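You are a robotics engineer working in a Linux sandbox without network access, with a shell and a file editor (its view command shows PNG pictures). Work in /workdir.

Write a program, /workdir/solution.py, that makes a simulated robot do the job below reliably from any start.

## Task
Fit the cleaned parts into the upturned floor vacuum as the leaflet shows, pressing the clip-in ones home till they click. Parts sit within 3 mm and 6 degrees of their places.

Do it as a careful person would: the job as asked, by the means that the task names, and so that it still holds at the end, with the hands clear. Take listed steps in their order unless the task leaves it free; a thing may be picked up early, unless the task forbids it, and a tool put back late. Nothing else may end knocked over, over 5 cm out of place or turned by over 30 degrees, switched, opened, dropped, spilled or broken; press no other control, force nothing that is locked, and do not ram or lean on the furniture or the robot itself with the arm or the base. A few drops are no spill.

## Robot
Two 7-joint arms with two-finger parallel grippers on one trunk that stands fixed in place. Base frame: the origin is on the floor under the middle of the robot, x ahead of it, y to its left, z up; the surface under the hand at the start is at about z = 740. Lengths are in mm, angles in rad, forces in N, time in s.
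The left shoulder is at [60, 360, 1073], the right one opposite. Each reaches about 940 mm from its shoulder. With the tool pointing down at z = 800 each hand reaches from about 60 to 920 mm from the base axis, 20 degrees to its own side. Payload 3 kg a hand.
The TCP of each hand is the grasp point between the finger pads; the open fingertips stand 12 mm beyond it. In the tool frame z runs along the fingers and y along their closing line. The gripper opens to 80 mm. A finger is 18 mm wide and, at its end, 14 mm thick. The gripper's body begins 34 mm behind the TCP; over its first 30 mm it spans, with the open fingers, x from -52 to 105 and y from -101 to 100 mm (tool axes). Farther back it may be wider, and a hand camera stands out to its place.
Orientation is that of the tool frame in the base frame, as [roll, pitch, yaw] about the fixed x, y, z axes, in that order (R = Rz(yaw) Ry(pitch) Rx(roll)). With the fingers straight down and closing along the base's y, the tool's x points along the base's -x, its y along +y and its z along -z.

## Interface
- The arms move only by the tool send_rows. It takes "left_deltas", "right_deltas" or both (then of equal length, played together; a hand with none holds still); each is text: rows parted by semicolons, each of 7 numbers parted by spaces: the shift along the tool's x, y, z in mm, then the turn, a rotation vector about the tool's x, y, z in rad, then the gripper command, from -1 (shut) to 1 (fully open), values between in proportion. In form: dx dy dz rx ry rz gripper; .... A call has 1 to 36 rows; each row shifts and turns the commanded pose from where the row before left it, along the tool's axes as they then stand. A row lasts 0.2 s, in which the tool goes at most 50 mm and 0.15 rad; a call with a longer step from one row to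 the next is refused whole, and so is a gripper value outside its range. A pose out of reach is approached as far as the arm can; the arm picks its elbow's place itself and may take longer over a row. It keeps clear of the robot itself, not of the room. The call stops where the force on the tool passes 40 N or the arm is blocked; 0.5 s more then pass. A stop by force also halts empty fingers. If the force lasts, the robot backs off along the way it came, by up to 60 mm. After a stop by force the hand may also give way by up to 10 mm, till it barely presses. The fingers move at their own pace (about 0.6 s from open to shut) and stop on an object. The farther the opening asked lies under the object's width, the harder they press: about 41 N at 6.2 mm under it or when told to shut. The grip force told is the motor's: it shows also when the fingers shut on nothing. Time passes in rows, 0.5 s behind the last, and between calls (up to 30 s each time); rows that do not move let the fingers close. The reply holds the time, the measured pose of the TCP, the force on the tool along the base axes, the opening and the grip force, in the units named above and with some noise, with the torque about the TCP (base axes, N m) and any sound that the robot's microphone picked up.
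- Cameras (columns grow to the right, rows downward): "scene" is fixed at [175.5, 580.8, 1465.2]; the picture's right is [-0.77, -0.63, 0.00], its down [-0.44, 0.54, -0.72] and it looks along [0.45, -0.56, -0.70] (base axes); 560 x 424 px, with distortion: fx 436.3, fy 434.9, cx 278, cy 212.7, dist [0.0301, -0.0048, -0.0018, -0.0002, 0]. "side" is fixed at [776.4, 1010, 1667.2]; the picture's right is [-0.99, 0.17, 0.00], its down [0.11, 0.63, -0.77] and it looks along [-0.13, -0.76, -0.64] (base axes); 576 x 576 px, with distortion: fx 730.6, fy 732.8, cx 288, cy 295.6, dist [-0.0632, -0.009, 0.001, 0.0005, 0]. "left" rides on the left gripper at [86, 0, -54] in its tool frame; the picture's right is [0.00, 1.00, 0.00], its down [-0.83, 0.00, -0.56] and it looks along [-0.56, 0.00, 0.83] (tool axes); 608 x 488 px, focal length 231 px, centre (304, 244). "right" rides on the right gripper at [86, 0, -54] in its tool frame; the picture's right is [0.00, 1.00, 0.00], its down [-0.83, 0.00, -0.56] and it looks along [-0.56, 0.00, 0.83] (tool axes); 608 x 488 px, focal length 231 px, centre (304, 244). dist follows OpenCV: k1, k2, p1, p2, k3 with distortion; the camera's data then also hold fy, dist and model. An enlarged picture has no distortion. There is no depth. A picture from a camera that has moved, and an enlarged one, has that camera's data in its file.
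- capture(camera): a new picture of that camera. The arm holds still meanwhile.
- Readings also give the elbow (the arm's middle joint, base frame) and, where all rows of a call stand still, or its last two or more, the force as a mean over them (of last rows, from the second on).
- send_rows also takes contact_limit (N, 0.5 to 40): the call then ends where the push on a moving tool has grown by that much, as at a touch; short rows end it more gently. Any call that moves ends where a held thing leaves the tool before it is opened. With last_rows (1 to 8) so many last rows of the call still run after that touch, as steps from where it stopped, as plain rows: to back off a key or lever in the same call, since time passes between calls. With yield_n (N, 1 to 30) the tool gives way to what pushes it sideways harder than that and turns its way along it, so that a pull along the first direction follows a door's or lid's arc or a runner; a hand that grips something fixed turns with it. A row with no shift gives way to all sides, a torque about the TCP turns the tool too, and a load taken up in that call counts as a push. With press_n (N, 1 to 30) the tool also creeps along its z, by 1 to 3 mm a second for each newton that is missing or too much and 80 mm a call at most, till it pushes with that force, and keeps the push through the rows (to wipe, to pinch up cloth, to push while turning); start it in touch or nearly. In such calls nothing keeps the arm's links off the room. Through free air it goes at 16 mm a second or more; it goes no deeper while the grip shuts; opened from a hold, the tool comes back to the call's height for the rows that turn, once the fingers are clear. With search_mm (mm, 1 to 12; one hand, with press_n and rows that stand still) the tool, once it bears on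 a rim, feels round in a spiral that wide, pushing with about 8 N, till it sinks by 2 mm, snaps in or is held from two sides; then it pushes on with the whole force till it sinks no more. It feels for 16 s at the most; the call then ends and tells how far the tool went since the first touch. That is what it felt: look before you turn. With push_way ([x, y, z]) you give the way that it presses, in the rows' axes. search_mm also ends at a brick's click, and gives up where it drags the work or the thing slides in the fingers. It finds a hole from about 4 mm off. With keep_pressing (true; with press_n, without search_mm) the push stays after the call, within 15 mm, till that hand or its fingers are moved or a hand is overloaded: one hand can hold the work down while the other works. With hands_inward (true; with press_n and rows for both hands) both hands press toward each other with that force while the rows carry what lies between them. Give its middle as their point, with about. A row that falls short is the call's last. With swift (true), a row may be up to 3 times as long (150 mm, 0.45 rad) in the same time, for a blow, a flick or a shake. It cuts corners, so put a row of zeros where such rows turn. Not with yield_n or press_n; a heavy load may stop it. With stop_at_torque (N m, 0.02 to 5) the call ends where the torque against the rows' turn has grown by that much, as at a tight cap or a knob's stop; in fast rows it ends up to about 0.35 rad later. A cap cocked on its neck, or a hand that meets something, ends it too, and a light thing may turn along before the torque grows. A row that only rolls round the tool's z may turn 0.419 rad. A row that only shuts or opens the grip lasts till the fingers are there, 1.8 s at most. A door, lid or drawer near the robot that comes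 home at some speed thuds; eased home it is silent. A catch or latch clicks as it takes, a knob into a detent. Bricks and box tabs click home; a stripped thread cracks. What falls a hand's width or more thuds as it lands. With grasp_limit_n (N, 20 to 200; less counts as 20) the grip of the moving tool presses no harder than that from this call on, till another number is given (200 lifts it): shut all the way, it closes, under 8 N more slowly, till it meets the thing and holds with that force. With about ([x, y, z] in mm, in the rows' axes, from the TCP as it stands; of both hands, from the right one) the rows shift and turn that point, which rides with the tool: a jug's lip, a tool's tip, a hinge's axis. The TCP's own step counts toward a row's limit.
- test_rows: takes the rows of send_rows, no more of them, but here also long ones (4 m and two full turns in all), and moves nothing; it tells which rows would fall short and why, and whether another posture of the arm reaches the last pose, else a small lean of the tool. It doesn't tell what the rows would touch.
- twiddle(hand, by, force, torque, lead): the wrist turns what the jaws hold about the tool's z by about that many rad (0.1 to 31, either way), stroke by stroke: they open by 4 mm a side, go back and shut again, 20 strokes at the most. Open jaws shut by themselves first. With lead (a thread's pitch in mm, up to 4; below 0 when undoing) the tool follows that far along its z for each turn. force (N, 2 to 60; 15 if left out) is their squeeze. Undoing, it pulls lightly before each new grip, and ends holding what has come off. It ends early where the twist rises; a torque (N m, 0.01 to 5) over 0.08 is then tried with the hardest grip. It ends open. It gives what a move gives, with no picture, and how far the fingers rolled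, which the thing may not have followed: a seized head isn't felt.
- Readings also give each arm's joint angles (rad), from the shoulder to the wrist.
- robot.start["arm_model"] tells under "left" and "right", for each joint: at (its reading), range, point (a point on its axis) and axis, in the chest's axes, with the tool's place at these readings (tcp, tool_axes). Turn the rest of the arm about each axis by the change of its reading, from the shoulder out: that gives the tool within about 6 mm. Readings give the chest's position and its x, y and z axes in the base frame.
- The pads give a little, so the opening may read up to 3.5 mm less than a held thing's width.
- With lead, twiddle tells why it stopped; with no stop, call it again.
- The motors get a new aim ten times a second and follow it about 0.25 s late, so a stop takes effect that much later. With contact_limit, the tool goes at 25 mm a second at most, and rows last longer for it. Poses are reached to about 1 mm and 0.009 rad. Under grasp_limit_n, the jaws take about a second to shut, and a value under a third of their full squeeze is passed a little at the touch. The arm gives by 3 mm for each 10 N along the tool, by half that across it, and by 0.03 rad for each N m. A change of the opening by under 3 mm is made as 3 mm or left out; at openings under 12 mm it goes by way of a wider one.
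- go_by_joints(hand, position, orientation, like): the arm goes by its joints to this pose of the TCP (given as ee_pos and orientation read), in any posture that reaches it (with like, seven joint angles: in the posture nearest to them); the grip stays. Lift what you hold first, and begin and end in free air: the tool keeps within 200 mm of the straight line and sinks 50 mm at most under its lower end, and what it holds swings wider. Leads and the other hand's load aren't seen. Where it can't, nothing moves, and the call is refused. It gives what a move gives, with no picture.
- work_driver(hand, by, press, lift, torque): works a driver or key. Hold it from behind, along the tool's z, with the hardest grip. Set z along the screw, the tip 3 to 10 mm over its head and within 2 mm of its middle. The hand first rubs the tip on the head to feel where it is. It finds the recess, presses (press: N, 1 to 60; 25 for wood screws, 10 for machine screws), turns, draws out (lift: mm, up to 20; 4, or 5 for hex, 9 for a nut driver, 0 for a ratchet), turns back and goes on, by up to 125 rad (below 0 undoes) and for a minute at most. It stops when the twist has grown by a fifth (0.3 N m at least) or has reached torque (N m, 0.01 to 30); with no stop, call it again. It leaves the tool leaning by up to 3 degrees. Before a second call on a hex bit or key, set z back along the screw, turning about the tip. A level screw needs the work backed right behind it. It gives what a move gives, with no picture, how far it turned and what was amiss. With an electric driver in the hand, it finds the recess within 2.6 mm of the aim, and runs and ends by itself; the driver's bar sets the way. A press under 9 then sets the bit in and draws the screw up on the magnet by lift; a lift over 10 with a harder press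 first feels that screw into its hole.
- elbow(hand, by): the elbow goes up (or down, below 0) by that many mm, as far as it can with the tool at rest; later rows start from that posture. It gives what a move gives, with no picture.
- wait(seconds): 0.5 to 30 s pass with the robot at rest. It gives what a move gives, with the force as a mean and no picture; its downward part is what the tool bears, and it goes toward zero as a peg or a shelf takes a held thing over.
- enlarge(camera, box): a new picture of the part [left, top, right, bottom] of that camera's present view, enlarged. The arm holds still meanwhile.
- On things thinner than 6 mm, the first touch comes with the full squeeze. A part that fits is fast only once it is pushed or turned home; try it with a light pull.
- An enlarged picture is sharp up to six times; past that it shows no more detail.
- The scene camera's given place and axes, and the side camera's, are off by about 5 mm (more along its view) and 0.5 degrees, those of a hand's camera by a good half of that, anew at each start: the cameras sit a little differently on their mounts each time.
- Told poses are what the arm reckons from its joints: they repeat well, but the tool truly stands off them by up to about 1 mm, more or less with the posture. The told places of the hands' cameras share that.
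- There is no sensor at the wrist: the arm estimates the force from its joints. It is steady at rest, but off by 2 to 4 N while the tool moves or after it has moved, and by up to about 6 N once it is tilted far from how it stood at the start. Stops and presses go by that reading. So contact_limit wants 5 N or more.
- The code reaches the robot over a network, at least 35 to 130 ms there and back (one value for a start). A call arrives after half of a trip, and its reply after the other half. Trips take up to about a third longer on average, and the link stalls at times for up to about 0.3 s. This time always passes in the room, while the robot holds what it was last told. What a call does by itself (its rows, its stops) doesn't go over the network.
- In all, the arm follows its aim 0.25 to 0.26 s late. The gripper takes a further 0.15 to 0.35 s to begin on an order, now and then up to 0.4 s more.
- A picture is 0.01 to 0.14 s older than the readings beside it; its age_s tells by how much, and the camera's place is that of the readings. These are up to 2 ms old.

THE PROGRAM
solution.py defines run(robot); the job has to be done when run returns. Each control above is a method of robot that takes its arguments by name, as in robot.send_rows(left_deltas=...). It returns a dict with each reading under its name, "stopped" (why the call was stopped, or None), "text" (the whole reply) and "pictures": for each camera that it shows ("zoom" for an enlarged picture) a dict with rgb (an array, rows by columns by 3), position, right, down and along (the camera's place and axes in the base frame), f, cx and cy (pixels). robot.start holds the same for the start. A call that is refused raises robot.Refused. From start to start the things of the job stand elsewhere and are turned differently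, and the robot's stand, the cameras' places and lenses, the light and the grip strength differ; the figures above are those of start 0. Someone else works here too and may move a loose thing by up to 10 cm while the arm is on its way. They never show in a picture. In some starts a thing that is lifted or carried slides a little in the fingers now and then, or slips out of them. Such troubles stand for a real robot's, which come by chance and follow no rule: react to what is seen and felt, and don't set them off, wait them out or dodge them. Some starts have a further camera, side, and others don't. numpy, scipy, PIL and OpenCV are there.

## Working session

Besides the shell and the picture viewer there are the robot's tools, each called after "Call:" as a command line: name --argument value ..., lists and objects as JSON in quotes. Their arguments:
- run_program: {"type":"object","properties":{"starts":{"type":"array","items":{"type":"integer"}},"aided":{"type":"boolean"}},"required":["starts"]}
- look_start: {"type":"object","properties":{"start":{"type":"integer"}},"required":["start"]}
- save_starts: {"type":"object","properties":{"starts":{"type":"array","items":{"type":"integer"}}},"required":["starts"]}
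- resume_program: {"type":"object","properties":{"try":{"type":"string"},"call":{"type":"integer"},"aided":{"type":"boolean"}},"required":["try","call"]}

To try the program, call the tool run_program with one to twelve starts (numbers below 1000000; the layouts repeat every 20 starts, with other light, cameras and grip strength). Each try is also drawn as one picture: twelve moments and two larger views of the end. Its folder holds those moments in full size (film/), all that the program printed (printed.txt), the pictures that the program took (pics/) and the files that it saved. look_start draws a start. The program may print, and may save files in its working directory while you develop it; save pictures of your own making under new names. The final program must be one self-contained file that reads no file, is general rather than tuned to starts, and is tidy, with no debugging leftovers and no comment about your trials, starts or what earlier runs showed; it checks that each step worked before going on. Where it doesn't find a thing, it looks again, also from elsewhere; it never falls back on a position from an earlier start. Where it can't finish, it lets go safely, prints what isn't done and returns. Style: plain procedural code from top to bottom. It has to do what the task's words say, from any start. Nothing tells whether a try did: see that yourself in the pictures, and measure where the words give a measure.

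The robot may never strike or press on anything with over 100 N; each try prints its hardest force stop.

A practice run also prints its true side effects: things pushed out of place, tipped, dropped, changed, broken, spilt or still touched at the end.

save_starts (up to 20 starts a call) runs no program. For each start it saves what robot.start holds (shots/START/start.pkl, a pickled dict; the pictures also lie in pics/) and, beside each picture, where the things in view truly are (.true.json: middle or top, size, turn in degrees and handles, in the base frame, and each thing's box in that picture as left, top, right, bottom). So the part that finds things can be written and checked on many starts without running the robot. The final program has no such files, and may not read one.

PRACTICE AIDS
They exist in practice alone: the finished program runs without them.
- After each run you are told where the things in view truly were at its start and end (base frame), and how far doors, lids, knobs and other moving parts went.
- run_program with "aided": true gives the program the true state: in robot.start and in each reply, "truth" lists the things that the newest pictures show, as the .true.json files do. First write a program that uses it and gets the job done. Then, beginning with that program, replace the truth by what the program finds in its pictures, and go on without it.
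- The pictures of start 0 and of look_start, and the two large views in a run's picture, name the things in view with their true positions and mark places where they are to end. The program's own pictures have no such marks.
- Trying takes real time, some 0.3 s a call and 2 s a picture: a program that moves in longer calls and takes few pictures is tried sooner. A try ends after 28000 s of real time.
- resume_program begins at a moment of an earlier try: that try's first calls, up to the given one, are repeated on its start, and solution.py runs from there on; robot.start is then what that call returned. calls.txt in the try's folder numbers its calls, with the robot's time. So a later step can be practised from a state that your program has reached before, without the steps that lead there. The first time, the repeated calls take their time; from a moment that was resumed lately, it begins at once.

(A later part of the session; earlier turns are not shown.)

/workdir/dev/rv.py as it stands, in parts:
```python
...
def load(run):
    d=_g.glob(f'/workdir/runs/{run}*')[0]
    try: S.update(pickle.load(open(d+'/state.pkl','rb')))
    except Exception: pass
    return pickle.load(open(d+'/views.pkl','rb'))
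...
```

```bash
cd /workdir && grep -n "===== caster" runs/028_start159/log.txt; awk '/===== caster/{f=1} f' runs/028_start159/log.txt | grep -v test_rows | cut -c1-220 | head -60
```

```text
139:[506 t726] ===== caster left [-5.5,0,26,0,-45,0.0] [471.7,134.3,786.5] True 0.81 
151:[540 t774] ===== caster left [-5.5,0,26,0,-53,0.0] [471.7,134.3,786.5] True 2.39 
172:[579 t819] ===== caster left [-5.5,0,26,0,-57,0.0] [471.7,134.3,786.5] True 3.08 
[506 t726] ===== caster left [-5.5,0,26,0,-45,0.0] [471.7,134.3,786.5] True 0.81 
[513 t736] last look caster [3.7,0.1,0.0] 7.34 0.62
[520 t744] gripped caster 22.5 [-0.2,0.1,0.2,-0.2,0,0.1] pushed [0,-0.1] 0.68
[526 t756]     {'hand': 'left', 'by': 200}  {'left hand out of reach, approached as far as the arm can': 'row 1'} p [469.6,139.6,855.2] F [0.8,0.3,1.1] gap 22.5
[526 t756] ELBOW 240.45 [260.1,535.1,1262.0] [281.9,444.9,1296.9] [0.248, -0.236] [-1.356, -0.464] [0.2,-0.2,-0.4]
[528 t758]     {'hand': 'left', 'by': 200}  {'left hand out of reach, approached as far as the arm can': 'row 1'} p [469.4,140.2,852.3] F [0.2,0.9,0.0] gap 22.5
[528 t758] ELBOW 166.94 [283.9,444.8,1295.0] [285,424.9,1300.1] [-1.335, -0.466] [-1.323, -0.527] [-0.1,0.2,0.0]
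[528 t758] FLIPPED
[531 t763]     {'hand': 'left', 'by': 200}  {'left hand out of reach, approached as far as the arm can': 'row 1'} p [489.7,-38,856.2] F [0.8,1.3,-0.6] gap 22.5
[531 t763] ELBOW 170.57 [310,360,1283.0] [249,278.9,1325.9] [-0.833, 0.518] [-0.134, 0.356] [-0.1,0.3,0.1]
[535 t768] held caster still [0,0,0.0] 0.86 slid [0.1,0,0.1,-0.7] 0.82  gap 22.5
[536 t772] laid caster [-0.1,-0.2,0.0]
[540 t774] ===== caster left [-5.5,0,26,0,-53,0.0] [471.7,134.3,786.5] True 2.39 
[544 t779] last look caster [2.5,-0.6,0.0] 1.03 0.64
[551 t787] gripped caster 22.5 [-0.3,0.2,0,0,-0.1,0.3] pushed [0.1,0.2] 0.57
[556 t795]     {'hand': 'left', 'by': 200}  {'left hand out of reach, approached as far as the arm can': 'row 1'} p [490.2,-38.9,869.3] F [0.3,-0.2,-0.8] gap 22.5
[556 t795] ELBOW 89.11 [252,298.1,1328.9] [238,279,1335.0] [0.033, 0.236] [0.248, 0.248] [0.1,-0.1,0]
[558 t800]     {'hand': 'left', 'by': 200}  {'left hand out of reach, approached as far as the arm can': 'row 1'} p [470.3,140,869.7] F [0.5,-0.1,1.1] gap 22.5
[558 t800] ELBOW 273.16 [252.1,581,1217.8] [287,465.8,1281.8] [0.278, -0.262] [-1.309, -0.569] [0.4,-0.4,-0.3]
[560 t802]     {'hand': 'left', 'by': 200}  {'left hand out of reach, approached as far as the arm can': 'row 1'} p [469.1,140,851.8] F [0.3,0.3,0.3] gap 22.5
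[560 t802] ELBOW 191.87 [295.9,479.1,1264.9] [295.9,479.1,1264.9] [-1.239, -0.545] [-1.239, -0.545] [0.1,0.3,0.1]
[560 t802] FLIPPED
[563 t807]     {'hand': 'left', 'by': 200}  {'left hand out of reach, approached as far as the arm can': 'row 1'} p [490.7,-38.4,870.7] F [-0.6,-0.2,0.0] gap 22.5
[563 t807] ELBOW 210.27 [321,399.8,1265.1] [203.9,239.1,1340.1] [-0.991, 0.44] [0.672, 0.311] [0.2,-0.2,0.5]
[567 t812] held caster still [0,0,0.0] 0.86 slid [-0.1,-0.1,0.1,0.0] 0.82  gap 22.5
[568 t816] laid caster [-0.5,-0.4,-0.1]
[575 t819] out of reach left [-5.5,0,26,0,-57,0.0] True
[579 t819] ===== caster left [-5.5,0,26,0,-57,0.0] [471.7,134.3,786.5] True 3.08 
[583 t824] last look caster [-0.9,-0.8,0.0] 0.13 0.69
[590 t832] gripped caster 22.5 [0.6,-0.6,0.2,0.2,0.3,0.4] pushed [-0.2,0.2] 0.74
[598 t846]     {}  {'left hand out of reach, approached as far as the arm can': 'row 13 (row 13: joint 7 at its end (1 is at the shoulder); short by 4.0 mm and 0.035 rad)'} p [454,131.4,878.8] F [-0.1,-1,-1.0] gap 22.5
[599 t846]     {'hand': 'left', 'by': 200}  {'left hand out of reach, approached as far as the arm can': 'row 1'} p [453.9,131.6,878.3] F [-0.6,0.6,-0.5] gap 22.5
[599 t846] ELBOW 127.77 [248,352,1340.0] [249,352,1340.0] [-1.548, 1.367] [-1.548, 1.363] [-0.1,0.2,-0.5]
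[601 t849]     {'hand': 'left', 'by': 200}  {'left hand out of reach, approached as far as the arm can': 'row 1'} p [466.3,131.3,851.2] F [-1.1,0.4,-0.6] gap 22.5
[601 t849] ELBOW 136.12 [270,346.1,1323.2] [223,293,1347.8] [-1.745, 1.375] [-1.632, 1.157] [-0.3,-0.3,0]
[602 t849] held caster still [0,0,0.0] 0.72 slid [-0.1,0,0.1,-0.3] 0.72  gap 22.5
[603 t849] chassis [0.7,-0.1,-0.6,0.1,0,0] 0.73
[609 t856]     {'contact_limit': 8} stopped in row 1 (left hand): TOUCH {} p [466.4,130.4,822.4] F [-0.4,0.1,-0.7] gap 22.5
[609 t856] down caster short 2.8 [0.2,0.1,12.7] enough 5.8
[610 t859]     {'press_n': 9, 'push_way': [0.8445294370850734, 0.001435787524000949, 0.5355072066844244], 'search_mm': 4} stopped in row 8 (left hand): it sank and bears again, or is held from two sides {'the left tool w
[610 t859] felt caster [0.4,1.3,2.1]
[637 t864] NOT HOME caster
[656 t869]     {}  {'left hand out of reach, approached as far as the arm can': 'row 2 (row 2: joint 7 at its end (1 is at the shoulder); short by 5.0 mm and 0.105 rad)'} p [465.9,132.7,879.5] F [0.6,0.1,-0.5] gap 0.0
[675 t907] again caster 4 [(0.02, True), (0.01, True), (0.01, True)] at [462, 130, 812] tilt 73
[701 t941]     {'hand': 'left', 'by': 200}  {'left hand out of reach, approached as far as the arm can': 'row 1'} p [339.5,216,1053.7] F [0.1,-0.4,0.1] gap 0.0
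[701 t941] ELBOW -88.5 [-23.9,298,1383.1] [-17.1,324,1387.9] [0.342, 1.531] [0.288, 1.506] [-0.4,-0.4,-0.1]
[714 t952] chassis found 0.76 [(np.float32(-0.223), 0.58), (np.float32(-0.096), 0.37)]
[717 t961] closer caster [747,637.1,752.5] 0.04
[720 t965] closer caster [734.9,-0.1,752.5] 0.09
[723 t968] closer caster [762.7,200.7,752.5] 0.01
[726 t970] closer caster [728.8,61,752.5] 0.03
[729 t972] closer caster [729.4,316.9,752.5] 0.01
[729 t972] leaflet 760.02 -96.69 321.05 2.0
[744 t993] again caster 4 [(0.03, True), (0.03, True), (0.03, True)] at [464, 136, 808] tilt 59
[744 t993] survey [584,141.5,798.5,0,0,-86.5] brush:0.35@800,-132 brush:0.34@774,-267 MISSING ['caster']
[744 t993] NO PLAN caster
[782 t1037] chassis found 0.81 [(np.float32(-0.22), 0.63), (np.float32(-0.094), 0.37)]
[787 t1050] closer caster [744.6,637.7,752.5] 0.07
[792 t1060] closer caster [771.3,-11.3,752.5] 0.06
[797 t1072] closer caster [730.3,57.3,752.5] 0.02
```

```bash
cd /workdir && cat dev/s.sh dev/lg.py tmp/v.py; for s in 157 161 162 163; do echo "== $s"; grep -B4 -A3 -E "LOST|pick failed" runs/028_start$s/log.txt | grep -v test_rows | cut -c1-200; done
```

```text
#!/bin/bash
# short log: only the unusual lines
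python3 /workdir/dev/lg.py "$@" | grep -v -E " chassis \[|pressed .* [01]$|snap\}|held .* slid \[[^]]*\] [0-9.]+  gap|leaflet|gripped|last look .* (0\.[4-9][0-9]*|1.0)$|down .*enough|^[0-9]+ TOUCH|chassis found|calibrated|closer|ELBOW|by: 200" | cut -c1-${W:-150}
# usage: lg.py run [from [to]]  : compact log
import sys,re,glob
d=sorted(glob.glob('/workdir/runs/*'+sys.argv[1]+'*'))[-1]; a=int(sys.argv[2]) if len(sys.argv)>2 else 0; b=int(sys.argv[3]) if len(sys.argv)>3 else 10**9
last=None
for l in open(d+'/log.txt'):
    m=re.match(r'\[(\d+) t(\d+)\] (.*)',l)
    if not m or not a<=int(m[1])<=b: continue
    s=m[3]
    s=re.sub(r", 'push_way': \[.*?\]","",s); s=re.sub(r"stopped in row \d+ \(\w+ hand\): ","",s); s=s.replace("{'contact_limit': 8} ","").replace(" {} "," ").replace("'","")
    s=re.sub(r"(it sank|it bears|it felt|the force on).{20,}?( p \[| \{)",lambda k:k[0][:38]+k[2],s)
    if s==last or ("stops so far" in s and not re.search("TOUCH|snap|limit at|left the|sank|passed",s)): continue
    last=s; print(m[1],s.strip()[:200])
# usage: v.py run call call ...   -> sheet of recorded pictures
exec(open('/workdir/dev/rv.py').read())
ims=[]
args=sys.argv[1:]
for a in args:
    if '_start' in a: R=load(a); continue
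    r=at(R,int(a)); v=getview(r); ims.append(picture(v,label=r['call']))
sheet(ims,3 if len(ims)>4 else 2,0.85 if len(ims)>4 else 1)
== 157
[306 t462] ===== filter right [0,-1.8,38.9,11.8,11.8,-89.4] [773.7,-9.3,765.9] True 5.11 
[310 t470] last look filter [-0.2,0.1,0.0] 0.39 0.87
[317 t478] gripped filter 38.1 [0,0.4,-0.3,0.5,-0.3,-0.3] pushed [0.4,0.0] 1.0
[320 t482]     {} stopped in row 5 (right hand): the held thing left the tool {} p [495.2,-345.1,865.5] F [0.2,-0.4,-0.1] gap 0.0
[322 t485] LOST filter [495,-343.9,844.9]
[337 t505] again filter 4 [(0.67, False), (0.58, True), (0.58, True)] at [477, -376, 758] tilt 0
[339 t505] ===== filter right [0,-1.8,38.9,11.8,11.8,-89.4] [773.7,-9.3,765.9] True 8.57 
[343 t516] last look filter [-0.2,0.1,0.0] 0.24 0.8
--
[514 t788] held wheel still [0,0,0.0] 0.99 slid [0,0,0,0.1] 0.99  gap 59.2
[515 t792]     {'contact_limit': 8} stopped in row 2 (left hand): the held thing left the tool {} p [637.5,317.3,782.6] F [-1.3,1.3,0.6] gap 0.0
[516 t792]     {'contact_limit': 8} stopped in row 1 (left hand): TOUCH {} p [637.5,317.4,782.6] F [-0.4,1.2,2.5] gap 0.0
[516 t792] laid wheel [0.3,-0.2,17.9]
[518 t796] LOST wheel [638.3,317.7,773.7]
[521 t801]     {'hand': 'left', 'by': 200}  {'left hand out of reach, approached as far as the arm can': 'row 1'} p [350.2,453.2,1056.0] F [-1.1,-2,0.2] gap 66.1
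[521 t801] ELBOW 103.94 [-25,445.8,1377.0] [-12.1,367.1,1390.8] [-0.318, 1.552] [-0.154, 1.496] [0,-0.5,0.1]
[540 t821]     {'hand': 'left', 'by': 200}  {'left hand out of reach, approached as far as the arm can': 'row 1'} p [247.9,699.1,1132.1] F [0.7,1.6,0.2] gap 66.1
== 161
[145 t220] ===== rubber roller right [-45,0,21.5,0,0,0.0] [545.8,165,771.8] True 3.74 
[149 t226] last look rubber roller [-0.2,-0.1,0.0] 0.18 0.86
[156 t235] gripped rubber roller 24.2 [0.1,0.7,0.2,-0.2,0.1,-0.3] pushed [0.7,-0.3] 0.8
[159 t240]     {} stopped in row 12 (right hand): the held thing left the tool {} p [465.3,196.1,849.4] F [-0.7,1.9,-0.6] gap 0.0
[161 t243] LOST rubber roller [486,235,843.0]
[164 t251]     {'hand': 'right', 'by': 200}  {'right hand out of reach, approached as far as the arm can': 'row 1'} p [254.9,-699.8,1132.5] F [1.1,1.6,0.9] gap 32.0
[164 t251] ELBOW -77.09 [-47,-327,1380.0] [-12.1,-303.1,1385.9] [-0.216, 1.258] [-0.096, 1.239] [1,0.2,0.1]
[179 t272] again rubber roller 4 [(0.58, True), (0.58, True), (0.58, True)] at [360, 345, 755] tilt 0
== 162
[194 t280] ELBOW -117.37 [-5.1,258,1377.1] [10,313.1,1392.0] [0.113, 1.166] [-0.061, 1.161] [0.5,1.2,0.1]
[197 t284] last look bristle roller [-0.1,0.2,0.0] 0.02 0.63
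[200 t287]     {'hand': 'left', 'by': 200}  {'left hand out of reach, approached as far as the arm can': 'row 1'} p [329.3,63,809.5] F [0.1,1.7,0.6] gap 35.9
[200 t287] ELBOW 88.52 [231,273,1337.9] [211.1,258,1343.8] [-0.806, 1.005] [-0.726, 0.951] [0.3,0.1,0.1]
[204 t292] pick failed 0.0
[218 t311]     {'hand': 'left', 'by': 200}  {'left hand out of reach, approached as far as the arm can': 'row 1'} p [275.5,166.5,951.8] F [0.1,-0.8,1.2] gap 31.8
[218 t311] ELBOW -120.73 [-121.9,361,1344.2] [-121.9,361,1344.2] [0.586, 0.824] [0.586, 0.824] [0,0.1,-0.1]
[222 t317]     {'hand': 'left', 'by': 200}  {'left hand out of reach, approached as far as the arm can': 'row 1'} p [288.8,79.4,962.5] F [1.2,0,0.0] gap 31.8
--
[393 t542] ===== lid left [-1.8,0,19.7,-23.5,0,178.5] [640.9,117.4,801.9] True 1.25 
[397 t549] last look lid [-0.4,0.2,0.0] 0.08 0.99
[404 t557] gripped lid 48.8 [0.9,-0.1,0.3,-0.1,-0.1,0.1] pushed [0.4,0.1] 1.0
[407 t563]     {} stopped in row 19 (left hand): the held thing left the tool {} p [601.5,-58.5,846.9] F [1,0.5,1.5] gap 0.0
[409 t566] LOST lid [601.2,-59.7,833.4]
--
[589 t841] held wheel still [0,0,0.0] 0.92 slid [0,0,0.1,0.1] 0.96  gap 75.8
[590 t844]     {'contact_limit': 8} stopped in row 2 (left hand): the force on the tool passed its limit at 40 N (the readings are from after the stop) {} p [642.2,-189.3,788.8] F [1.6,-1,3.1] gap 76.
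[591 t846]     {'contact_limit': 8} stopped in row 1 (left hand): TOUCH {} p [642,-188.8,789.0] F [1.9,-0.7,0.6] gap 55.1
[591 t846] laid wheel [0.4,0.4,25.2]
[593 t848] LOST wheel [642.4,-197.6,795.3]
[614 t873]     {'hand': 'left', 'by': 200}  {'left hand out of reach, approached as far as the arm can': 'row 1'} p [249.5,700.5,1131.5] F [1.1,1.3,1.7] gap 79.9
[614 t873] ELBOW 75.56 [-47.1,322.9,1379.0] [-9,298,1386.0] [-0.215, 1.26] [-0.084, 1.239] [0.7,0.9,-0.4]
[620 t880]     {'hand': 'right', 'by': 200}  {'right hand out of reach, approached as far as the arm can': 'row 1'} p [339.1,-214.4,1053.3] F [-1.3,-1.1,-0.9] gap 55.9
== 163
[107 t178] pressed battery [-0.5,0.2,0.6] [-3.9, -1.0, 10.2] 0
[107 t178] pressed battery [-0.5,0.2,0.6] [-3.9, -1.0, 10.2] 0
[110 t179] ===== cover right [1.8,0,19.7,0,15,0.0] [416.5,22.4,795.6] True 1.79 
[114 t185] last look cover [0.1,0.7,0.0] 0.08 0.98
[120 t193] pick failed 0.0
[137 t217] again cover 4 [(0.89, False), (0.77, True), (0.74, True)] at [629, -266, 747] tilt 0
[139 t217] ===== cover right [0,0,17.8,0,0,0.0] [416.5,22.4,795.6] True 0.75 
[143 t225] last look cover [0.1,-0.1,0.0] 0.01 0.98
--
[451 t685] held wheel still [0,0,0] 0.95 slid [0,0,-0.1,0.5] 0.98  gap 75.8
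[452 t687]     {'contact_limit': 8} stopped in row 1 (left hand): the held thing left the tool {} p [551.1,338.1,825.8] F [-1.2,-1.5,0.4] gap 57.7
[453 t689]     {'contact_limit': 8} stopped in row 2 (left hand): the force on the tool passed its limit at 40 N (the readings are from after the stop) {} p [550.9,338.2,785.2] F [-2.6,-1.6,0.9] gap 0
[453 t689] laid wheel [0.1,-0.3,23.3]
[455 t692] LOST wheel [552.1,343.8,778.7]
[481 t724]     {'hand': 'right', 'by': 200}  {'right hand out of reach, approached as far as the arm can': 'row 1'} p [339.4,-215,1055.2] F [0.1,-1.2,-0.8] gap 0.0
[481 t724] ELBOW 84.36 [-23,-302,1383.0] [-16.2,-327.9,1388.9] [0.339, 1.534] [0.283, 1.51] [0.1,-0.3,-0.3]
[494 t735] chassis found 0.91 [(np.float32(-0.227), 0.7), (np.float32(-0.117), 0.41)]
--
[506 t778] ELBOW 82.69 [-88,392.8,1362.0] [-75.9,361.9,1369.9] [0.143, 0.757] [0.297, 0.778] [-0.2,0.2,0.0]
[509 t782] last look wheel [0.2,-0.7,0.0] 0.24 0.25
[516 t790] gripped wheel 75.8 [1.2,0.2,0.2,0,-0.1,0.0] pushed [-0.5,0] 0.35
[519 t794]     {} stopped in row 5 (left hand): the held thing left the tool {} p [554.8,334.5,858.8] F [-0.7,-0.9,-0.8] gap 40.3
[521 t798] LOST wheel [555.6,339.4,852.8]
[536 t819] again wheel 4 [(0.81, False), (0.59, True), (0.59, True)] at [552, 451, 755] tilt 90
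[538 t819] ===== wheel left [-8,0,24,0,-37,0.0] [566,394,740.4] False 13.68 
[545 t849] last look wheel [-0.3,-0.1,0.0] 0.12 0.72
--
[619 t956] ===== wheel left [-8,0,24,-85.9,0,158.2] [656,432,740.4] False 13.16 
[626 t970] last look wheel [-0.9,-0.9,0.0] 0.0 0.31
[633 t979] gripped wheel 75.8 [0,-0.1,-0.1,0.1,0,-0.2] pushed [-0.5,-0.1] 0.19
[637 t986]     {} stopped in row 7 (left hand): the held thing left the tool {'heard': 'thud'} p [635.7,421.1,858.2] F [0.7,1.1,-2.4] gap 34.0
[639 t989] LOST wheel [643.8,428.2,860.6]
[654 t1010] again wheel 4 [(0.82, False), (0.68, True), (0.4, True)] at [678, 464, 755] tilt 90
[656 t1010] ===== wheel left [-9,0,20.3,0,-90,0] [671.2,458.2,755.4] False 23.8 
[660 t1026] last look wheel [-0.3,-0.1,0.0] 0.02 0.55
--
[736 t1134]     {'press_n': 30, 'push_way': [0.001062402301768695, 0.000206876988344827, 0.999999414251459]}  {'heard': 'snap'} p [519.1,97.3,836.0] F [-11.2,6.7,31.2] gap 0.0
[736 t1134] pressed wheel [0.3,0,0.3] [-11.2, 6.7, 31.2] 1
[739 t1135] ===== caster left [-5.9,-1.6,18.4,-80,-60.2,104.3] [550,328.6,752.4] False 23.88 
[743 t1145] last look caster [0.4,2.1,0.0] 3.26 0.73
[749 t1154] pick failed 22.9
```

```bash
cd /workdir && awk '/felt caster/{f=1} f' runs/028_start159/log.txt | cut -c1-330 | head -12; cat > tmp/j.py <<'E'
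import pickle,sys,numpy as np
J=pickle.load(open('/workdir/runs/'+sys.argv[1]+'/joints.pkl','rb')); h=sys.argv[2]
for n,c,r in J:
    if int(sys.argv[3])<=n<=int(sys.argv[4]) and c not in('capture','enlarge'): print(n,c,np.round(r[h+'_ee_pos']).tolist(),np.round(np.degrees(r[h+'_orientation'])).tolist(),'q',np.round(r[h+'_joint angles'],2).tolist(),'elb',np.round(r[h+'_elbow']).tolist())
E
python3 tmp/j.py 028_start159 left 506 660; python3 - <<'E'
import pickle
s=pickle.load(open('/workdir/shots/0/start.pkl','rb'))
print(s['arm_model']['left'])
E
```

```text
[610 t859] felt caster [0.4,1.3,2.1]
[614 t864]    test_rows: left hand would fall short: row 2 (row 2: joint 7 at its end (1 is at the shoulder); short by 3.0 mm and 0.716 rad; another posture of the arm reaches the last pose)
[615 t864]    test_rows: left hand would fall short: row 2 (row 2: joint 7 at its end (1 is at the shoulder); short by 22.0 mm and 0.716 rad; another posture of the arm reaches the last pose)
[616 t864]    test_rows: left hand would fall short: row 2 (row 2: joint 7 at its end (1 is at the shoulder); short by 35.0 mm and 0.716 rad; another posture of the arm reaches the last pose)
[617 t864]    test_rows: left hand would fall short: row 2 (row 2: joint 7 at its end (1 is at the shoulder); short by 49.0 mm and 0.716 rad; another posture of the arm reaches the last pose)
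[618 t864]    test_rows: left hand would fall short: row 2 (row 2: joint 7 at its end (1 is at the shoulder); short by 3.0 mm and 0.593 rad; another posture of the arm reaches the last pose)
[619 t864]    test_rows: left hand would fall short: row 2 (row 2: joint 7 at its end (1 is at the shoulder); short by 22.0 mm and 0.593 rad; another posture of the arm reaches the last pose)
[620 t864]    test_rows: left hand would fall short: row 2 (row 2: joint 7 at its end (1 is at the shoulder); short by 35.0 mm and 0.593 rad; another posture of the arm reaches the last pose)
[621 t864]    test_rows: left hand would fall short: row 2 (row 2: joint 7 at its end (1 is at the shoulder); short by 49.0 mm and 0.593 rad; another posture of the arm reaches the last pose)
[622 t864]    test_rows: left hand would fall short: row 2 (row 2: joint 7 at its end (1 is at the shoulder); short by 3.0 mm and 0.489 rad; another posture of the arm reaches the last pose)
[623 t864]    test_rows: left hand would fall short: row 2 (row 2: joint 7 at its end (1 is at the shoulder); short by 19.0 mm and 0.436 rad; another posture of the arm reaches the last pose)
[624 t864]    test_rows: left hand would fall short: row 2 (row 2: joint 7 at its end (1 is at the shoulder); short by 35.0 mm and 0.489 rad; another posture of the arm reaches the last pose)
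507 send_rows [586.0, 246.0, 872.0] [180.0, 0.0, 4.0] q [-0.05, 0.3, 0.26, 2.26, -0.13, 0.6, -2.78] elb [230.0, 348.0, 1352.0]
509 send_rows [505.0, 109.0, 851.0] [180.0, -14.0, 30.0] q [0.48, 0.26, 0.03, 2.41, -0.59, 0.4, -1.56] elb [202.0, 283.0, 1357.0]
510 send_rows [414.0, -46.0, 851.0] [-180.0, -30.0, 61.0] q [0.93, 0.44, 0.05, 2.05, -0.59, 1.0, -0.68] elb [182.0, 189.0, 1323.0]
511 send_rows [332.0, -183.0, 852.0] [-180.0, -45.0, 88.0] q [1.16, 0.94, 0.08, 1.2, -0.33, 1.74, -0.32] elb [177.0, 80.0, 1194.0]
512 send_rows [332.0, -182.0, 840.0] [180.0, -45.0, 88.0] q [1.16, 0.97, 0.08, 1.18, -0.33, 1.74, -0.3] elb [178.0, 77.0, 1185.0]
515 send_rows [334.0, -157.0, 802.0] [-180.0, -45.0, 80.0] q [1.15, 0.91, 0.08, 1.4, -0.42, 1.56, -0.35] elb [177.0, 84.0, 1202.0]
516 send_rows [334.0, -157.0, 776.0] [180.0, -45.0, 81.0] q [1.15, 0.96, 0.08, 1.37, -0.42, 1.54, -0.34] elb [179.0, 77.0, 1185.0]
517 send_rows [334.0, -157.0, 756.0] [180.0, -45.0, 80.0] q [1.15, 1.01, 0.08, 1.34, -0.43, 1.52, -0.34] elb [181.0, 73.0, 1172.0]
518 send_rows [334.0, -157.0, 756.0] [180.0, -45.0, 81.0] q [1.15, 1.0, 0.08, 1.35, -0.43, 1.52, -0.33] elb [181.0, 74.0, 1173.0]
519 send_rows [334.0, -157.0, 756.0] [180.0, -45.0, 81.0] q [1.15, 1.0, 0.08, 1.35, -0.43, 1.52, -0.33] elb [181.0, 74.0, 1173.0]
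521 send_rows [334.0, -157.0, 782.0] [180.0, -45.0, 81.0] q [1.15, 0.95, 0.08, 1.38, -0.43, 1.54, -0.34] elb [179.0, 79.0, 1190.0]
523 send_rows [450.0, -125.0, 856.0] [-180.0, -13.0, 91.0] q [0.74, 0.61, 0.22, 1.75, -0.3, 1.0, -0.44] elb [231.0, 181.0, 1286.0]
524 send_rows [490.0, -38.0, 856.0] [180.0, 13.0, 98.0] q [0.38, 0.42, 0.35, 2.22, 0.04, 0.35, -0.78] elb [235.0, 260.0, 1330.0]
525 send_rows [469.0, 140.0, 856.0] [-180.0, 45.0, 109.0] q [-1.02, 0.85, 1.26, 2.74, 0.25, -0.24, -1.51] elb [260.0, 535.0, 1262.0]
526 elbow [470.0, 140.0, 855.0] [-180.0, 45.0, 109.0] q [-0.55, 0.59, 0.57, 2.53, -1.36, -0.46, 0.04] elb [282.0, 445.0, 1297.0]
527 send_rows [470.0, 140.0, 852.0] [-180.0, 45.0, 109.0] q [-0.55, 0.6, 0.57, 2.54, -1.34, -0.47, 0.02] elb [284.0, 445.0, 1295.0]
528 elbow [469.0, 140.0, 852.0] [180.0, 45.0, 109.0] q [-0.44, 0.56, 0.47, 2.53, -1.32, -0.53, 0.04] elb [285.0, 425.0, 1300.0]
530 send_rows [490.0, -38.0, 856.0] [-180.0, 13.0, 99.0] q [-0.27, 0.7, 0.96, 2.16, -0.83, 0.52, -0.18] elb [310.0, 360.0, 1283.0]
531 elbow [490.0, -38.0, 856.0] [-180.0, 13.0, 99.0] q [0.21, 0.45, 0.5, 2.22, -0.13, 0.36, -0.65] elb [249.0, 279.0, 1326.0]
532 send_rows [449.0, -125.0, 856.0] [180.0, -13.0, 90.0] q [0.62, 0.62, 0.35, 1.76, -0.4, 1.02, -0.39] elb [245.0, 193.0, 1284.0]
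533 send_rows [333.0, -157.0, 857.0] [-180.0, -45.0, 80.0] q [0.99, 0.84, 0.31, 1.41, -0.55, 1.69, -0.3] elb [198.0, 106.0, 1226.0]
534 send_rows [334.0, -157.0, 841.0] [-180.0, -45.0, 81.0] q [0.99, 0.87, 0.3, 1.4, -0.55, 1.66, -0.29] elb [200.0, 103.0, 1218.0]
536 send_rows [334.0, -157.0, 756.0] [-180.0, -45.0, 80.0] q [1.01, 1.03, 0.28, 1.34, -0.58, 1.57, -0.26] elb [207.0, 85.0, 1168.0]
537 send_rows [334.0, -157.0, 756.0] [-180.0, -45.0, 80.0] q [1.01, 1.03, 0.28, 1.34, -0.58, 1.57, -0.26] elb [207.0, 85.0, 1168.0]
538 send_rows [334.0, -158.0, 826.0] [-180.0, -45.0, 80.0] q [0.99, 0.89, 0.3, 1.4, -0.55, 1.64, -0.29] elb [201.0, 99.0, 1210.0]
541 send_rows [334.0, -158.0, 826.0] [-180.0, -45.0, 80.0] q [0.99, 0.89, 0.3, 1.4, -0.55, 1.64, -0.29] elb [201.0, 99.0, 1210.0]
543 send_rows [329.0, -184.0, 840.0] [180.0, -37.0, 81.0] q [0.97, 0.85, 0.33, 1.41, -0.52, 1.54, -0.28] elb [202.0, 107.0, 1223.0]
546 send_rows [335.0, -157.0, 802.0] [-180.0, -37.0, 79.0] q [0.93, 0.84, 0.32, 1.54, -0.55, 1.42, -0.28] elb [211.0, 113.0, 1225.0]
547 send_rows [335.0, -157.0, 776.0] [-180.0, -37.0, 80.0] q [0.94, 0.89, 0.3, 1.52, -0.56, 1.4, -0.26] elb [214.0, 107.0, 1210.0]
548 send_rows [336.0, -158.0, 756.0] [-180.0, -37.0, 79.0] q [0.95, 0.94, 0.3, 1.5, -0.57, 1.38, -0.26] elb [216.0, 101.0, 1197.0]
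549 send_rows [336.0, -158.0, 756.0] [-180.0, -37.0, 79.0] q [0.95, 0.93, 0.3, 1.5, -0.57, 1.38, -0.26] elb [216.0, 102.0, 1197.0]
550 send_rows [336.0, -158.0, 756.0] [-180.0, -37.0, 79.0] q [0.95, 0.93, 0.3, 1.5, -0.57, 1.38, -0.26] elb [216.0, 102.0, 1197.0]
552 send_rows [336.0, -158.0, 781.0] [-180.0, -37.0, 80.0] q [0.94, 0.89, 0.3, 1.51, -0.56, 1.42, -0.27] elb [213.0, 107.0, 1211.0]
554 send_rows [452.0, -126.0, 871.0] [180.0, -5.0, 90.0] q [0.56, 0.55, 0.38, 1.86, -0.34, 0.86, -0.45] elb [240.0, 212.0, 1302.0]
555 send_rows [490.0, -39.0, 869.0] [-180.0, 21.0, 98.0] q [0.07, 0.45, 0.64, 2.28, 0.03, 0.24, -0.83] elb [252.0, 298.0, 1329.0]
556 elbow [490.0, -39.0, 869.0] [-180.0, 21.0, 98.0] q [0.22, 0.41, 0.51, 2.27, 0.25, 0.25, -0.99] elb [238.0, 279.0, 1335.0]
557 send_rows [470.0, 140.0, 870.0] [-179.0, 53.0, 109.0] q [-1.13, 1.03, 1.31, 2.76, 0.28, -0.26, -1.67] elb [252.0, 581.0, 1218.0]
558 elbow [470.0, 140.0, 870.0] [-179.0, 53.0, 109.0] q [-0.63, 0.66, 0.61, 2.56, -1.31, -0.57, -0.08] elb [287.0, 466.0, 1282.0]
559 send_rows [469.0, 140.0, 852.0] [180.0, 53.0, 108.0] q [-0.65, 0.73, 0.63, 2.56, -1.24, -0.55, -0.21] elb [296.0, 479.0, 1265.0]
560 elbow [469.0, 140.0, 852.0] [180.0, 53.0, 108.0] q [-0.65, 0.73, 0.63, 2.56, -1.24, -0.55, -0.21] elb [296.0, 479.0, 1265.0]
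562 send_rows [490.0, -38.0, 870.0] [180.0, 21.0, 98.0] q [-0.43, 0.8, 1.07, 2.2, -0.99, 0.44, -0.12] elb [321.0, 400.0, 1265.0]
563 elbow [491.0, -38.0, 871.0] [180.0, 21.0, 98.0] q [0.65, 0.36, 0.11, 2.24, 0.67, 0.31, -1.3] elb [204.0, 239.0, 1340.0]
564 send_rows [450.0, -126.0, 869.0] [180.0, -6.0, 89.0] q [1.06, 0.52, -0.16, 1.87, 0.03, 0.82, -0.69] elb [184.0, 168.0, 1306.0]
565 send_rows [336.0, -157.0, 871.0] [-180.0, -37.0, 79.0] q [1.25, 0.69, -0.08, 1.57, -0.28, 1.44, -0.46] elb [149.0, 111.0, 1265.0]
566 send_rows [335.0, -158.0, 842.0] [180.0, -37.0, 79.0] q [1.25, 0.74, -0.07, 1.57, -0.29, 1.4, -0.44] elb [152.0, 102.0, 1251.0]
568 send_rows [335.0, -158.0, 756.0] [-180.0, -37.0, 79.0] q [1.23, 0.9, -0.06, 1.52, -0.29, 1.29, -0.41] elb [164.0, 79.0, 1204.0]
569 send_rows [335.0, -158.0, 756.0] [-180.0, -37.0, 79.0] q [1.23, 0.9, -0.06, 1.52, -0.29, 1.29, -0.41] elb [164.0, 79.0, 1204.0]
570 send_rows [335.0, -158.0, 826.0] [-180.0, -37.0, 80.0] q [1.23, 0.77, -0.05, 1.56, -0.3, 1.38, -0.43] elb [157.0, 99.0, 1244.0]
580 send_rows [335.0, -158.0, 826.0] [-180.0, -37.0, 79.0] q [1.23, 0.77, -0.05, 1.56, -0.3, 1.38, -0.43] elb [157.0, 99.0, 1243.0]
582 send_rows [329.0, -191.0, 840.0] [180.0, -33.0, 80.0] q [1.15, 0.79, 0.07, 1.48, -0.34, 1.4, -0.39] elb [170.0, 100.0, 1238.0]
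585 send_rows [335.0, -159.0, 802.0] [180.0, -33.0, 80.0] q [1.12, 0.77, 0.07, 1.61, -0.36, 1.28, -0.38] elb [177.0, 106.0, 1242.0]
586 send_rows [335.0, -158.0, 776.0] [180.0, -33.0, 80.0] q [1.12, 0.82, 0.06, 1.6, -0.37, 1.24, -0.37] elb [181.0, 99.0, 1228.0]
587 send_rows [335.0, -158.0, 757.0] [180.0, -33.0, 80.0] q [1.12, 0.86, 0.06, 1.59, -0.38, 1.22, -0.36] elb [183.0, 94.0, 1217.0]
588 send_rows [335.0, -158.0, 757.0] [-180.0, -33.0, 79.0] q [1.12, 0.87, 0.06, 1.58, -0.37, 1.23, -0.36] elb [183.0, 93.0, 1215.0]
589 send_rows [335.0, -158.0, 757.0] [-180.0, -33.0, 79.0] q [1.12, 0.87, 0.06, 1.58, -0.37, 1.23, -0.36] elb [183.0, 93.0, 1215.0]
591 send_rows [335.0, -159.0, 782.0] [180.0, -33.0, 80.0] q [1.12, 0.81, 0.07, 1.6, -0.37, 1.26, -0.36] elb [181.0, 100.0, 1230.0]
596 send_rows [279.0, 44.0, 876.0] [180.0, -4.0, 6.0] q [0.84, -0.09, 0.13, 2.8, -0.11, 0.4, -1.97] elb [88.0, 313.0, 1395.0]
597 send_rows [325.0, 144.0, 877.0] [180.0, 28.0, -73.0] q [0.83, 0.0, -0.05, 2.61, -0.27, 0.99, -3.43] elb [119.0, 302.0, 1389.0]
598 send_rows [454.0, 131.0, 879.0] [-179.0, 54.0, -138.0] q [-0.37, 0.48, 1.19, 2.48, -1.55, 1.37, -3.64] elb [248.0, 352.0, 1340.0]
599 elbow [454.0, 132.0, 878.0] [-179.0, 54.0, -138.0] q [-0.37, 0.48, 1.19, 2.48, -1.55, 1.36, -3.64] elb [249.0, 352.0, 1340.0]
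600 send_rows [467.0, 132.0, 851.0] [180.0, 57.0, -147.0] q [-0.29, 0.55, 1.07, 2.49, -1.74, 1.38, -3.63] elb [270.0, 346.0, 1323.0]
601 elbow [466.0, 131.0, 851.0] [180.0, 57.0, -147.0] q [0.08, 0.35, 0.69, 2.49, -1.63, 1.16, -3.61] elb [223.0, 293.0, 1348.0]
604 send_rows [467.0, 131.0, 836.0] [180.0, 57.0, -146.0] q [0.1, 0.4, 0.68, 2.47, -1.66, 1.18, -3.58] elb [238.0, 290.0, 1338.0]
605 send_rows [466.0, 130.0, 826.0] [180.0, 57.0, -147.0] q [0.11, 0.44, 0.66, 2.46, -1.68, 1.2, -3.56] elb [246.0, 288.0, 1331.0]
606 send_rows [467.0, 130.0, 825.0] [180.0, 57.0, -147.0] q [0.11, 0.44, 0.66, 2.46, -1.68, 1.19, -3.56] elb [247.0, 288.0, 1331.0]
607 send_rows [466.0, 131.0, 826.0] [180.0, 57.0, -147.0] q [0.11, 0.44, 0.66, 2.46, -1.68, 1.19, -3.56] elb [246.0, 289.0, 1332.0]
608 send_rows [466.0, 131.0, 826.0] [180.0, 57.0, -147.0] q [0.11, 0.44, 0.66, 2.46, -1.67, 1.19, -3.56] elb [246.0, 289.0, 1332.0]
609 send_rows [466.0, 130.0, 822.0] [-180.0, 58.0, -146.0] q [0.12, 0.46, 0.65, 2.45, -1.69, 1.21, -3.54] elb [250.0, 286.0, 1328.0]
610 send_rows [467.0, 132.0, 812.0] [180.0, 58.0, -146.0] q [0.14, 0.49, 0.64, 2.44, -1.7, 1.23, -3.53] elb [258.0, 283.0, 1321.0]
611 send_rows [467.0, 132.0, 812.0] [180.0, 58.0, -146.0] q [0.14, 0.49, 0.64, 2.44, -1.7, 1.23, -3.52] elb [258.0, 283.0, 1321.0]
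612 send_rows [466.0, 132.0, 879.0] [-179.0, 58.0, -145.0] q [0.09, 0.25, 0.7, 2.51, -1.57, 1.13, -3.64] elb [195.0, 295.0, 1363.0]
613 send_rows [466.0, 133.0, 880.0] [-179.0, 58.0, -145.0] q [0.09, 0.25, 0.7, 2.51, -1.57, 1.13, -3.64] elb [194.0, 295.0, 1364.0]
656 send_rows [466.0, 133.0, 880.0] [-179.0, 58.0, -145.0] q [0.09, 0.25, 0.7, 2.51, -1.57, 1.13, -3.64] elb [194.0, 295.0, 1364.0]
657 send_rows [381.0, 120.0, 922.0] [-135.0, 21.0, -89.0] q [0.11, -0.21, 0.74, 2.78, -1.34, 0.67, -2.82] elb [46.0, 305.0, 1395.0]
659 send_rows [423.0, 126.0, 923.0] [-168.0, -1.0, 107.0] q [-0.01, -0.03, 0.54, 2.5, 0.2, 0.84, -0.89] elb [123.0, 318.0, 1391.0]
660 send_rows [440.0, 127.0, 968.0] [180.0, -12.0, -169.0] q [-0.02, -0.09, 0.52, 2.41, 0.21, 0.98, 0.56] elb [105.0, 320.0, 1394.0]
{'at': [0.32446, 0.00506, 0.10577, 2.0183, -0.0007, 1.11858, 0.43127], 'range': [[-2.86234, 2.86234], [-1.72788, 1.72788], [-2.86234, 2.86234], [0.10472, 3.03687], [-2.86234, 2.86234], [-0.57596, 3.12414], [-3.64774, 2.07694]], 'point': [[60.0, 360.0, 0.0], [60.0, 360.0, 0.0], [61.5, 359.5, 316.0], [136.5, 325.1, 315.6], [483.1, 165.9, 221.9], [483.1, 165.9, 221.9], [563.1, 129.2, 114.9]], 'axis': [[0.0, 0.0, -1.0], [0.3189, 0.9478, 0.0], [-0.0047, 0.0016, -1.0], [0.4171, 0.9088, -0.0005], [-0.8173, 0.3754, 0.4372], [0.4174, 0.9087, 0.0001], [0.0002, -0.0002, 1.0]], 'slides': [False, False, False, False, False, False, False], 'tcp': [563.0, 129.2, 14.9], 'tool_axes': [[-1.0, -0.0006, 0.0002], [-0.0006, 1.0, 0.0002], [-0.0002, 0.0002, -1.0]]}
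```

```bash
cd /workdir && python3 dev/lg.py 028_start162 404 700 | grep -v -E "test_rows|ELBOW|by: 200|pressed|closer" | cut -c1-190
```

```text
404 gripped lid 48.8 [0.9,-0.1,0.3,-0.1,-0.1,0.1] pushed [0.4,0.1] 1.0
407 the held thing left the tool p [601.5,-58.5,846.9] F [1,0.5,1.5] gap 0.0
409 LOST lid [601.2,-59.7,833.4]
425 again lid 4 [(0.77, False), (0.53, True), (0.52, True)] at [591, -72, 746] tilt 0
430 ===== lid right [0,0,24.8,0,0,75.6] [667.2,-136.4,739.8] False -7.91 DRAG
434 last look lid [-0.2,0.2,0.0] 0.05 0.9
439 dragged [76.6,-64.3,0.0] [78,-63.8,1.0] None
442 ===== lid right [0,0,17.8,0,0,180.0] [640.9,117.4,801.9] True 0.15
447 last look lid [1.4,-0.3,0.0] 0.15 0.96
454 gripped lid 48.8 [0.2,-0.7,0.1,-0.3,-0.2,0.1] pushed [-0.1,0.1] 0.99
458 held lid still [0,0,0.0] 0.98 slid [0,0,0.1,-0.2] 0.98  gap 48.8
459 chassis [0.3,0.2,-0.5,0,0,0.1] 1.0
462 TOUCH p [639.9,118.5,822.9] F [-0.4,-0.1,-0.1] gap 48.8
462 down lid short 0.64 [-0.2,0.2,3.9] enough 3
463 {press_n: 9, search_mm: 4}  {the right tool went since the first touch: [0.4, 1.0, 0.1]} p [640.7,119.9,823.0] F [-1.5,0.4,7.8] gap 48.8
463 felt lid [0.6,1.6,4.0]
467 held lid still [0,0,0.0] 0.03 slid [0.3,0,6.3,-1.0] 1.0 SLID gap 48.8
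468 laid lid [-0.2,0.1,0.4]
475 ===== lid left [1.8,0,19.7,0,15,0.0] [641.1,117.2,801.4] True 1.99
480 last look lid [-0.4,-0.1,0.0] 0.04 0.99
487 gripped lid 48.8 [-0.3,0.4,0.5,0.1,0.2,0] pushed [0.3,0.2] 1.0
491 held lid still [0,0.1,0.1] 0.24 slid [-1,-0.1,4.5,-1.4] 0.78 SLID gap 48.5
492 chassis [-0.1,-0.2,-0.2,0,0,0] 0.98
497 TOUCH p [640.7,115.9,828.0] F [0.8,1,2.2] gap 48.5
497 down lid short 0.0 [0.3,0.2,2.7] enough 3.0
508 {press_n: 30}  {heard: snap} p [640.6,117.3,826.9] F [-9.5,3,28.7] gap 0.0
511 ===== wheel left [0,1.8,51.9,-11.8,11.8,89.4] [562.1,219.8,763.4] True 5.23
515 last look wheel [-0.1,-0.3,0.0] 0.07 0.48
522 gripped wheel 18.1 [0.3,0,-0.2,-0.3,0,0.4] pushed [0.4,0.1] 0.98
526 held wheel still [0,0,0] 0.85 slid [0,0,-0.1,0.1] 0.85  gap 18.1
527 chassis [0,0.2,0.5,0,0,0.0] 0.97
533 down wheel short 5.77 [0,0,5.5] enough 8.77
544 {press_n: 30}  {heard: snap} p [562.4,220.9,836.3] F [-11,2.6,31.3] gap 0.0
547 ===== wheel left [-10.9,1.8,30.3,-75.7,-58.1,58.1] [579.2,424.2,754.8] False 25.81
551 last look wheel [-0.3,-0.2,0.0] 0.15 0.76
558 gripped wheel 59.2 [0.1,0.3,0.2,-0.2,0,0.0] pushed [0.1,-0.2] 0.86
562 held wheel still [0,0,0] 0.97 slid [0,0,0,-0.1] 0.97  gap 59.2
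563 laid wheel [0.7,0,0.1]
567 ===== wheel left [-8,0,24,0,-37,0.0] [642,-198,739.8] False 12.81
574 last look wheel [0.5,-0.6,0.0] 0.23 0.74
581 gripped wheel 75.8 [0.1,-1,0.2,-0.2,0.5,-0.1] pushed [0.1,0.1] 0.81
589 held wheel still [0,0,0.0] 0.92 slid [0,0,0.1,0.1] 0.96  gap 75.8
590 the force on the tool passed its limit p [642.2,-189.3,788.8] F [1.6,-1,3.1] gap 76.2
591 TOUCH p [642,-188.8,789.0] F [1.9,-0.7,0.6] gap 55.1
591 laid wheel [0.4,0.4,25.2]
593 LOST wheel [642.4,-197.6,795.3]
633 chassis found 0.86 [(np.float32(-0.235), 0.62), (np.float32(-0.102), 0.38)]
633 leaflet 742.71 -104.44 312.94 5.0
633 survey [556.1,115.7,798.1,0,0,-89.0] wheel:0.70@643,-198 caster:0.62@514,-136 brush:0.61@358,-36 brush:0.35@798,-180  []
635 ===== wheel right [0,0,50,0,0,-90.0] [565.9,11.9,764.1] True 1.21
639 last look wheel [0.1,-0.1,0.0] 0.16 0.49
646 gripped wheel 18.1 [-0.1,-0.4,0.5,0.1,0,0.5] pushed [0.1,0.0] 0.87
651 held wheel still [0,0,0.0] 0.51 slid [0,0,0.1,0.1] 0.51  gap 18.1
652 chassis [-0.7,0.2,-0.1,0,0,-0.2] 0.94
655 down wheel short 6.55 [-0.1,-0.5,6.2] enough 9.55
666 {press_n: 30}  {heard: snap} p [565,13.3,836.3] F [-7.4,-8.4,30.9] gap 0.0
669 ===== caster right [-7.9,0,25,0,-60,0.0] [443.3,114.7,785.0] True 10.78
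676 last look caster [0.8,0.1,0.0] 1.59 0.81
683 gripped caster 22.6 [0,0.1,-0.7,0,-0.1,0.1] pushed [0.2,0.1] 0.87
692 held caster still [0,0,0.0] 0.65 slid [0,0,0.1,-0.1] 0.61  gap 22.6
693 chassis [0.5,-0.1,0.3,0,0.1,0] 0.88
696 down caster short 3.52 [-0.3,0.2,3.2] enough 6.52
```

```bash
cd /workdir && python3 dev/lg.py 028_start163 440 900 | grep -v -E "test_rows|ELBOW|by: 200|pressed|closer" | cut -c1-170 | head -70
```

```text
444 gripped wheel 75.8 [-0.1,0.1,0.3,0.2,0.1,0.2] pushed [0.4,0] 0.29
451 held wheel still [0,0,0] 0.95 slid [0,0,-0.1,0.5] 0.98  gap 75.8
452 the held thing left the tool p [551.1,338.1,825.8] F [-1.2,-1.5,0.4] gap 57.7
453 the force on the tool passed its limit p [550.9,338.2,785.2] F [-2.6,-1.6,0.9] gap 0.0
453 laid wheel [0.1,-0.3,23.3]
455 LOST wheel [552.1,343.8,778.7]
494 chassis found 0.91 [(np.float32(-0.227), 0.7), (np.float32(-0.117), 0.41)]
497 leaflet 698.0 -120.0 298.0 0.0
497 survey [416.1,88.1,798.2,0,0,0.5] wheel:0.83@607,189 wheel:0.79@554,313 caster:0.44@475,-324 brush:0.43@618,-97 brush:0.89@748,-237  []
501 ===== wheel left [-8,0,24,-85.9,0,158.2] [612,276,740.4] False 13.56
509 last look wheel [0.2,-0.7,0.0] 0.24 0.25
516 gripped wheel 75.8 [1.2,0.2,0.2,0,-0.1,0.0] pushed [-0.5,0] 0.35
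519 the held thing left the tool p [554.8,334.5,858.8] F [-0.7,-0.9,-0.8] gap 40.3
521 LOST wheel [555.6,339.4,852.8]
536 again wheel 4 [(0.81, False), (0.59, True), (0.59, True)] at [552, 451, 755] tilt 90
538 ===== wheel left [-8,0,24,0,-37,0.0] [566,394,740.4] False 13.68
545 last look wheel [-0.3,-0.1,0.0] 0.12 0.72
552 gripped wheel 75.8 [0.1,-0.1,-0.7,0.1,0.1,0.2] pushed [0.1,-0.2] 0.82
559 held wheel still [0,0,0.0] 0.88 slid [-0.1,0,0.1,0.2] 0.88  gap 75.8
560 laid wheel [0.4,0.4,0.9]
564 ===== wheel left [0,1.8,51.9,-11.8,11.8,89.4] [312.1,95.3,764.2] True 2.2
568 last look wheel [1.5,0.8,0.0] 0.14 0.49
575 gripped wheel 18.1 [0.1,-0.1,-0.3,0.1,-0.2,-0.3] pushed [1.3,-0.2] 0.71
579 held wheel still [0,0,0] 0.94 slid [0,0,0,-0.1] 0.94  gap 18.1
580 chassis [0.2,0,0,0,0,0.1] 0.98
585 down wheel short 5.68 [-0.5,-0.9,5.2] enough 8.68
596 {press_n: 30}  {heard: snap} p [310.5,95.7,836.2] F [-6,7.8,29.5] gap 0.0
599 ===== wheel left [-9,0,30.3,69.3,-69.3,-69.3] [585.8,398.8,755.4] False 25.87
603 last look wheel [0,0,0.0] 0.22 0.82
610 gripped wheel 59.2 [0,-0.3,-0.6,-0.2,-0.3,0.1] pushed [0.4,0.2] 0.68
614 held wheel still [0,0,0] 1.0 slid [-0.1,0,0.1,0] 0.99  gap 59.2
615 laid wheel [-0.2,-0.1,0.4]
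619 ===== wheel left [-8,0,24,-85.9,0,158.2] [656,432,740.4] False 13.16
626 last look wheel [-0.9,-0.9,0.0] 0.0 0.31
633 gripped wheel 75.8 [0,-0.1,-0.1,0.1,0,-0.2] pushed [-0.5,-0.1] 0.19
637 the held thing left the tool {heard: thud} p [635.7,421.1,858.2] F [0.7,1.1,-2.4] gap 34.0
639 LOST wheel [643.8,428.2,860.6]
654 again wheel 4 [(0.82, False), (0.68, True), (0.4, True)] at [678, 464, 755] tilt 90
656 ===== wheel left [-9,0,20.3,0,-90,0] [671.2,458.2,755.4] False 23.8
660 last look wheel [-0.3,-0.1,0.0] 0.02 0.55
667 gripped wheel 75.8 [0.1,0.2,0,0,0.1,-0.3] pushed [1.3,-0.3] 0.94
671 held wheel still [0,0,0] 1.0 slid [0.1,0,-0.1,0.1] 1.0  gap 75.8
672 laid wheel [0,0,0.5]
676 ===== wheel left [-8,0,24,0,-37,0.0] [574,394,740.4] False 13.7
684 last look wheel [1.2,1.2,0.0] 0.69 0.73
691 gripped wheel 75.8 [-0.3,-0.4,-0.1,0,0.2,0.1] pushed [0.7,-0.2] 0.77
698 held wheel still [0,0,0] 0.87 slid [0,0,-0.1,-0.4] 0.87  gap 75.8
699 laid wheel [0.3,0,0.1]
703 ===== wheel left [0,1.8,51.9,-11.8,11.8,89.4] [520.3,97.1,764.2] True 2.21
707 last look wheel [1.3,0.2,0.0] 0.04 0.49
714 gripped wheel 18.1 [0.4,-0.3,0.2,0,-0.1,0.2] pushed [0.3,-0.3] 0.81
718 held wheel still [0,0,0.0] 0.54 slid [0.1,0,0.1,-0.2] 0.52  gap 18.1
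719 chassis [0,0,0.4,0,0,-0.1] 0.91
725 down wheel short 6.12 [0,0.4,5.2] enough 9.12
736 {press_n: 30}  {heard: snap} p [519.1,97.3,836.0] F [-11.2,6.7,31.2] gap 0.0
739 ===== caster left [-5.9,-1.6,18.4,-80,-60.2,104.3] [550,328.6,752.4] False 23.88
743 last look caster [0.4,2.1,0.0] 3.26 0.73
749 pick failed 22.9
773 again caster 4 [(0.65, False), (0.32, True), (0.1, True)] at [454, -313, 752] tilt 90
780 ===== caster left [-7.9,0,25,-90,0,155.9] [417.2,-25,785.6] True 8.73
791 last look caster [0.3,1.4,0] 0.05 0.55
798 gripped caster 22.2 [0,-0.4,-0.4,-0.2,0.1,0.1] pushed [-0.1,0.2] 0.6
805 held caster still [0,0,0] 0.87 slid [0.2,0,0.6,0.5] 0.78  gap 22.2
806 chassis [0.2,0.1,-0.2,0.1,0,0] 0.91
811 down caster short 3.0 [0,0,1.8] enough 6.0
822 {press_n: 30}  {heard: snap} p [416.4,-25.3,831.9] F [-8.2,8,30.9] gap 0.0
825 ===== brush left [-3.2,5.6,15.5,0,0,-60.0] [499.1,10.8,798.3] True 0.07
829 last look brush [0.1,-0.1,0.0] 0.25 0.86
836 gripped brush 22.9 [0.7,0.5,-0.1,0.3,0.3,-0.1] pushed [0.3,-0.1] 0.96
840 held brush still [0,0,0] 0.94 slid [-0.3,0,0.2,-0.2] 0.94  gap 22.6
```

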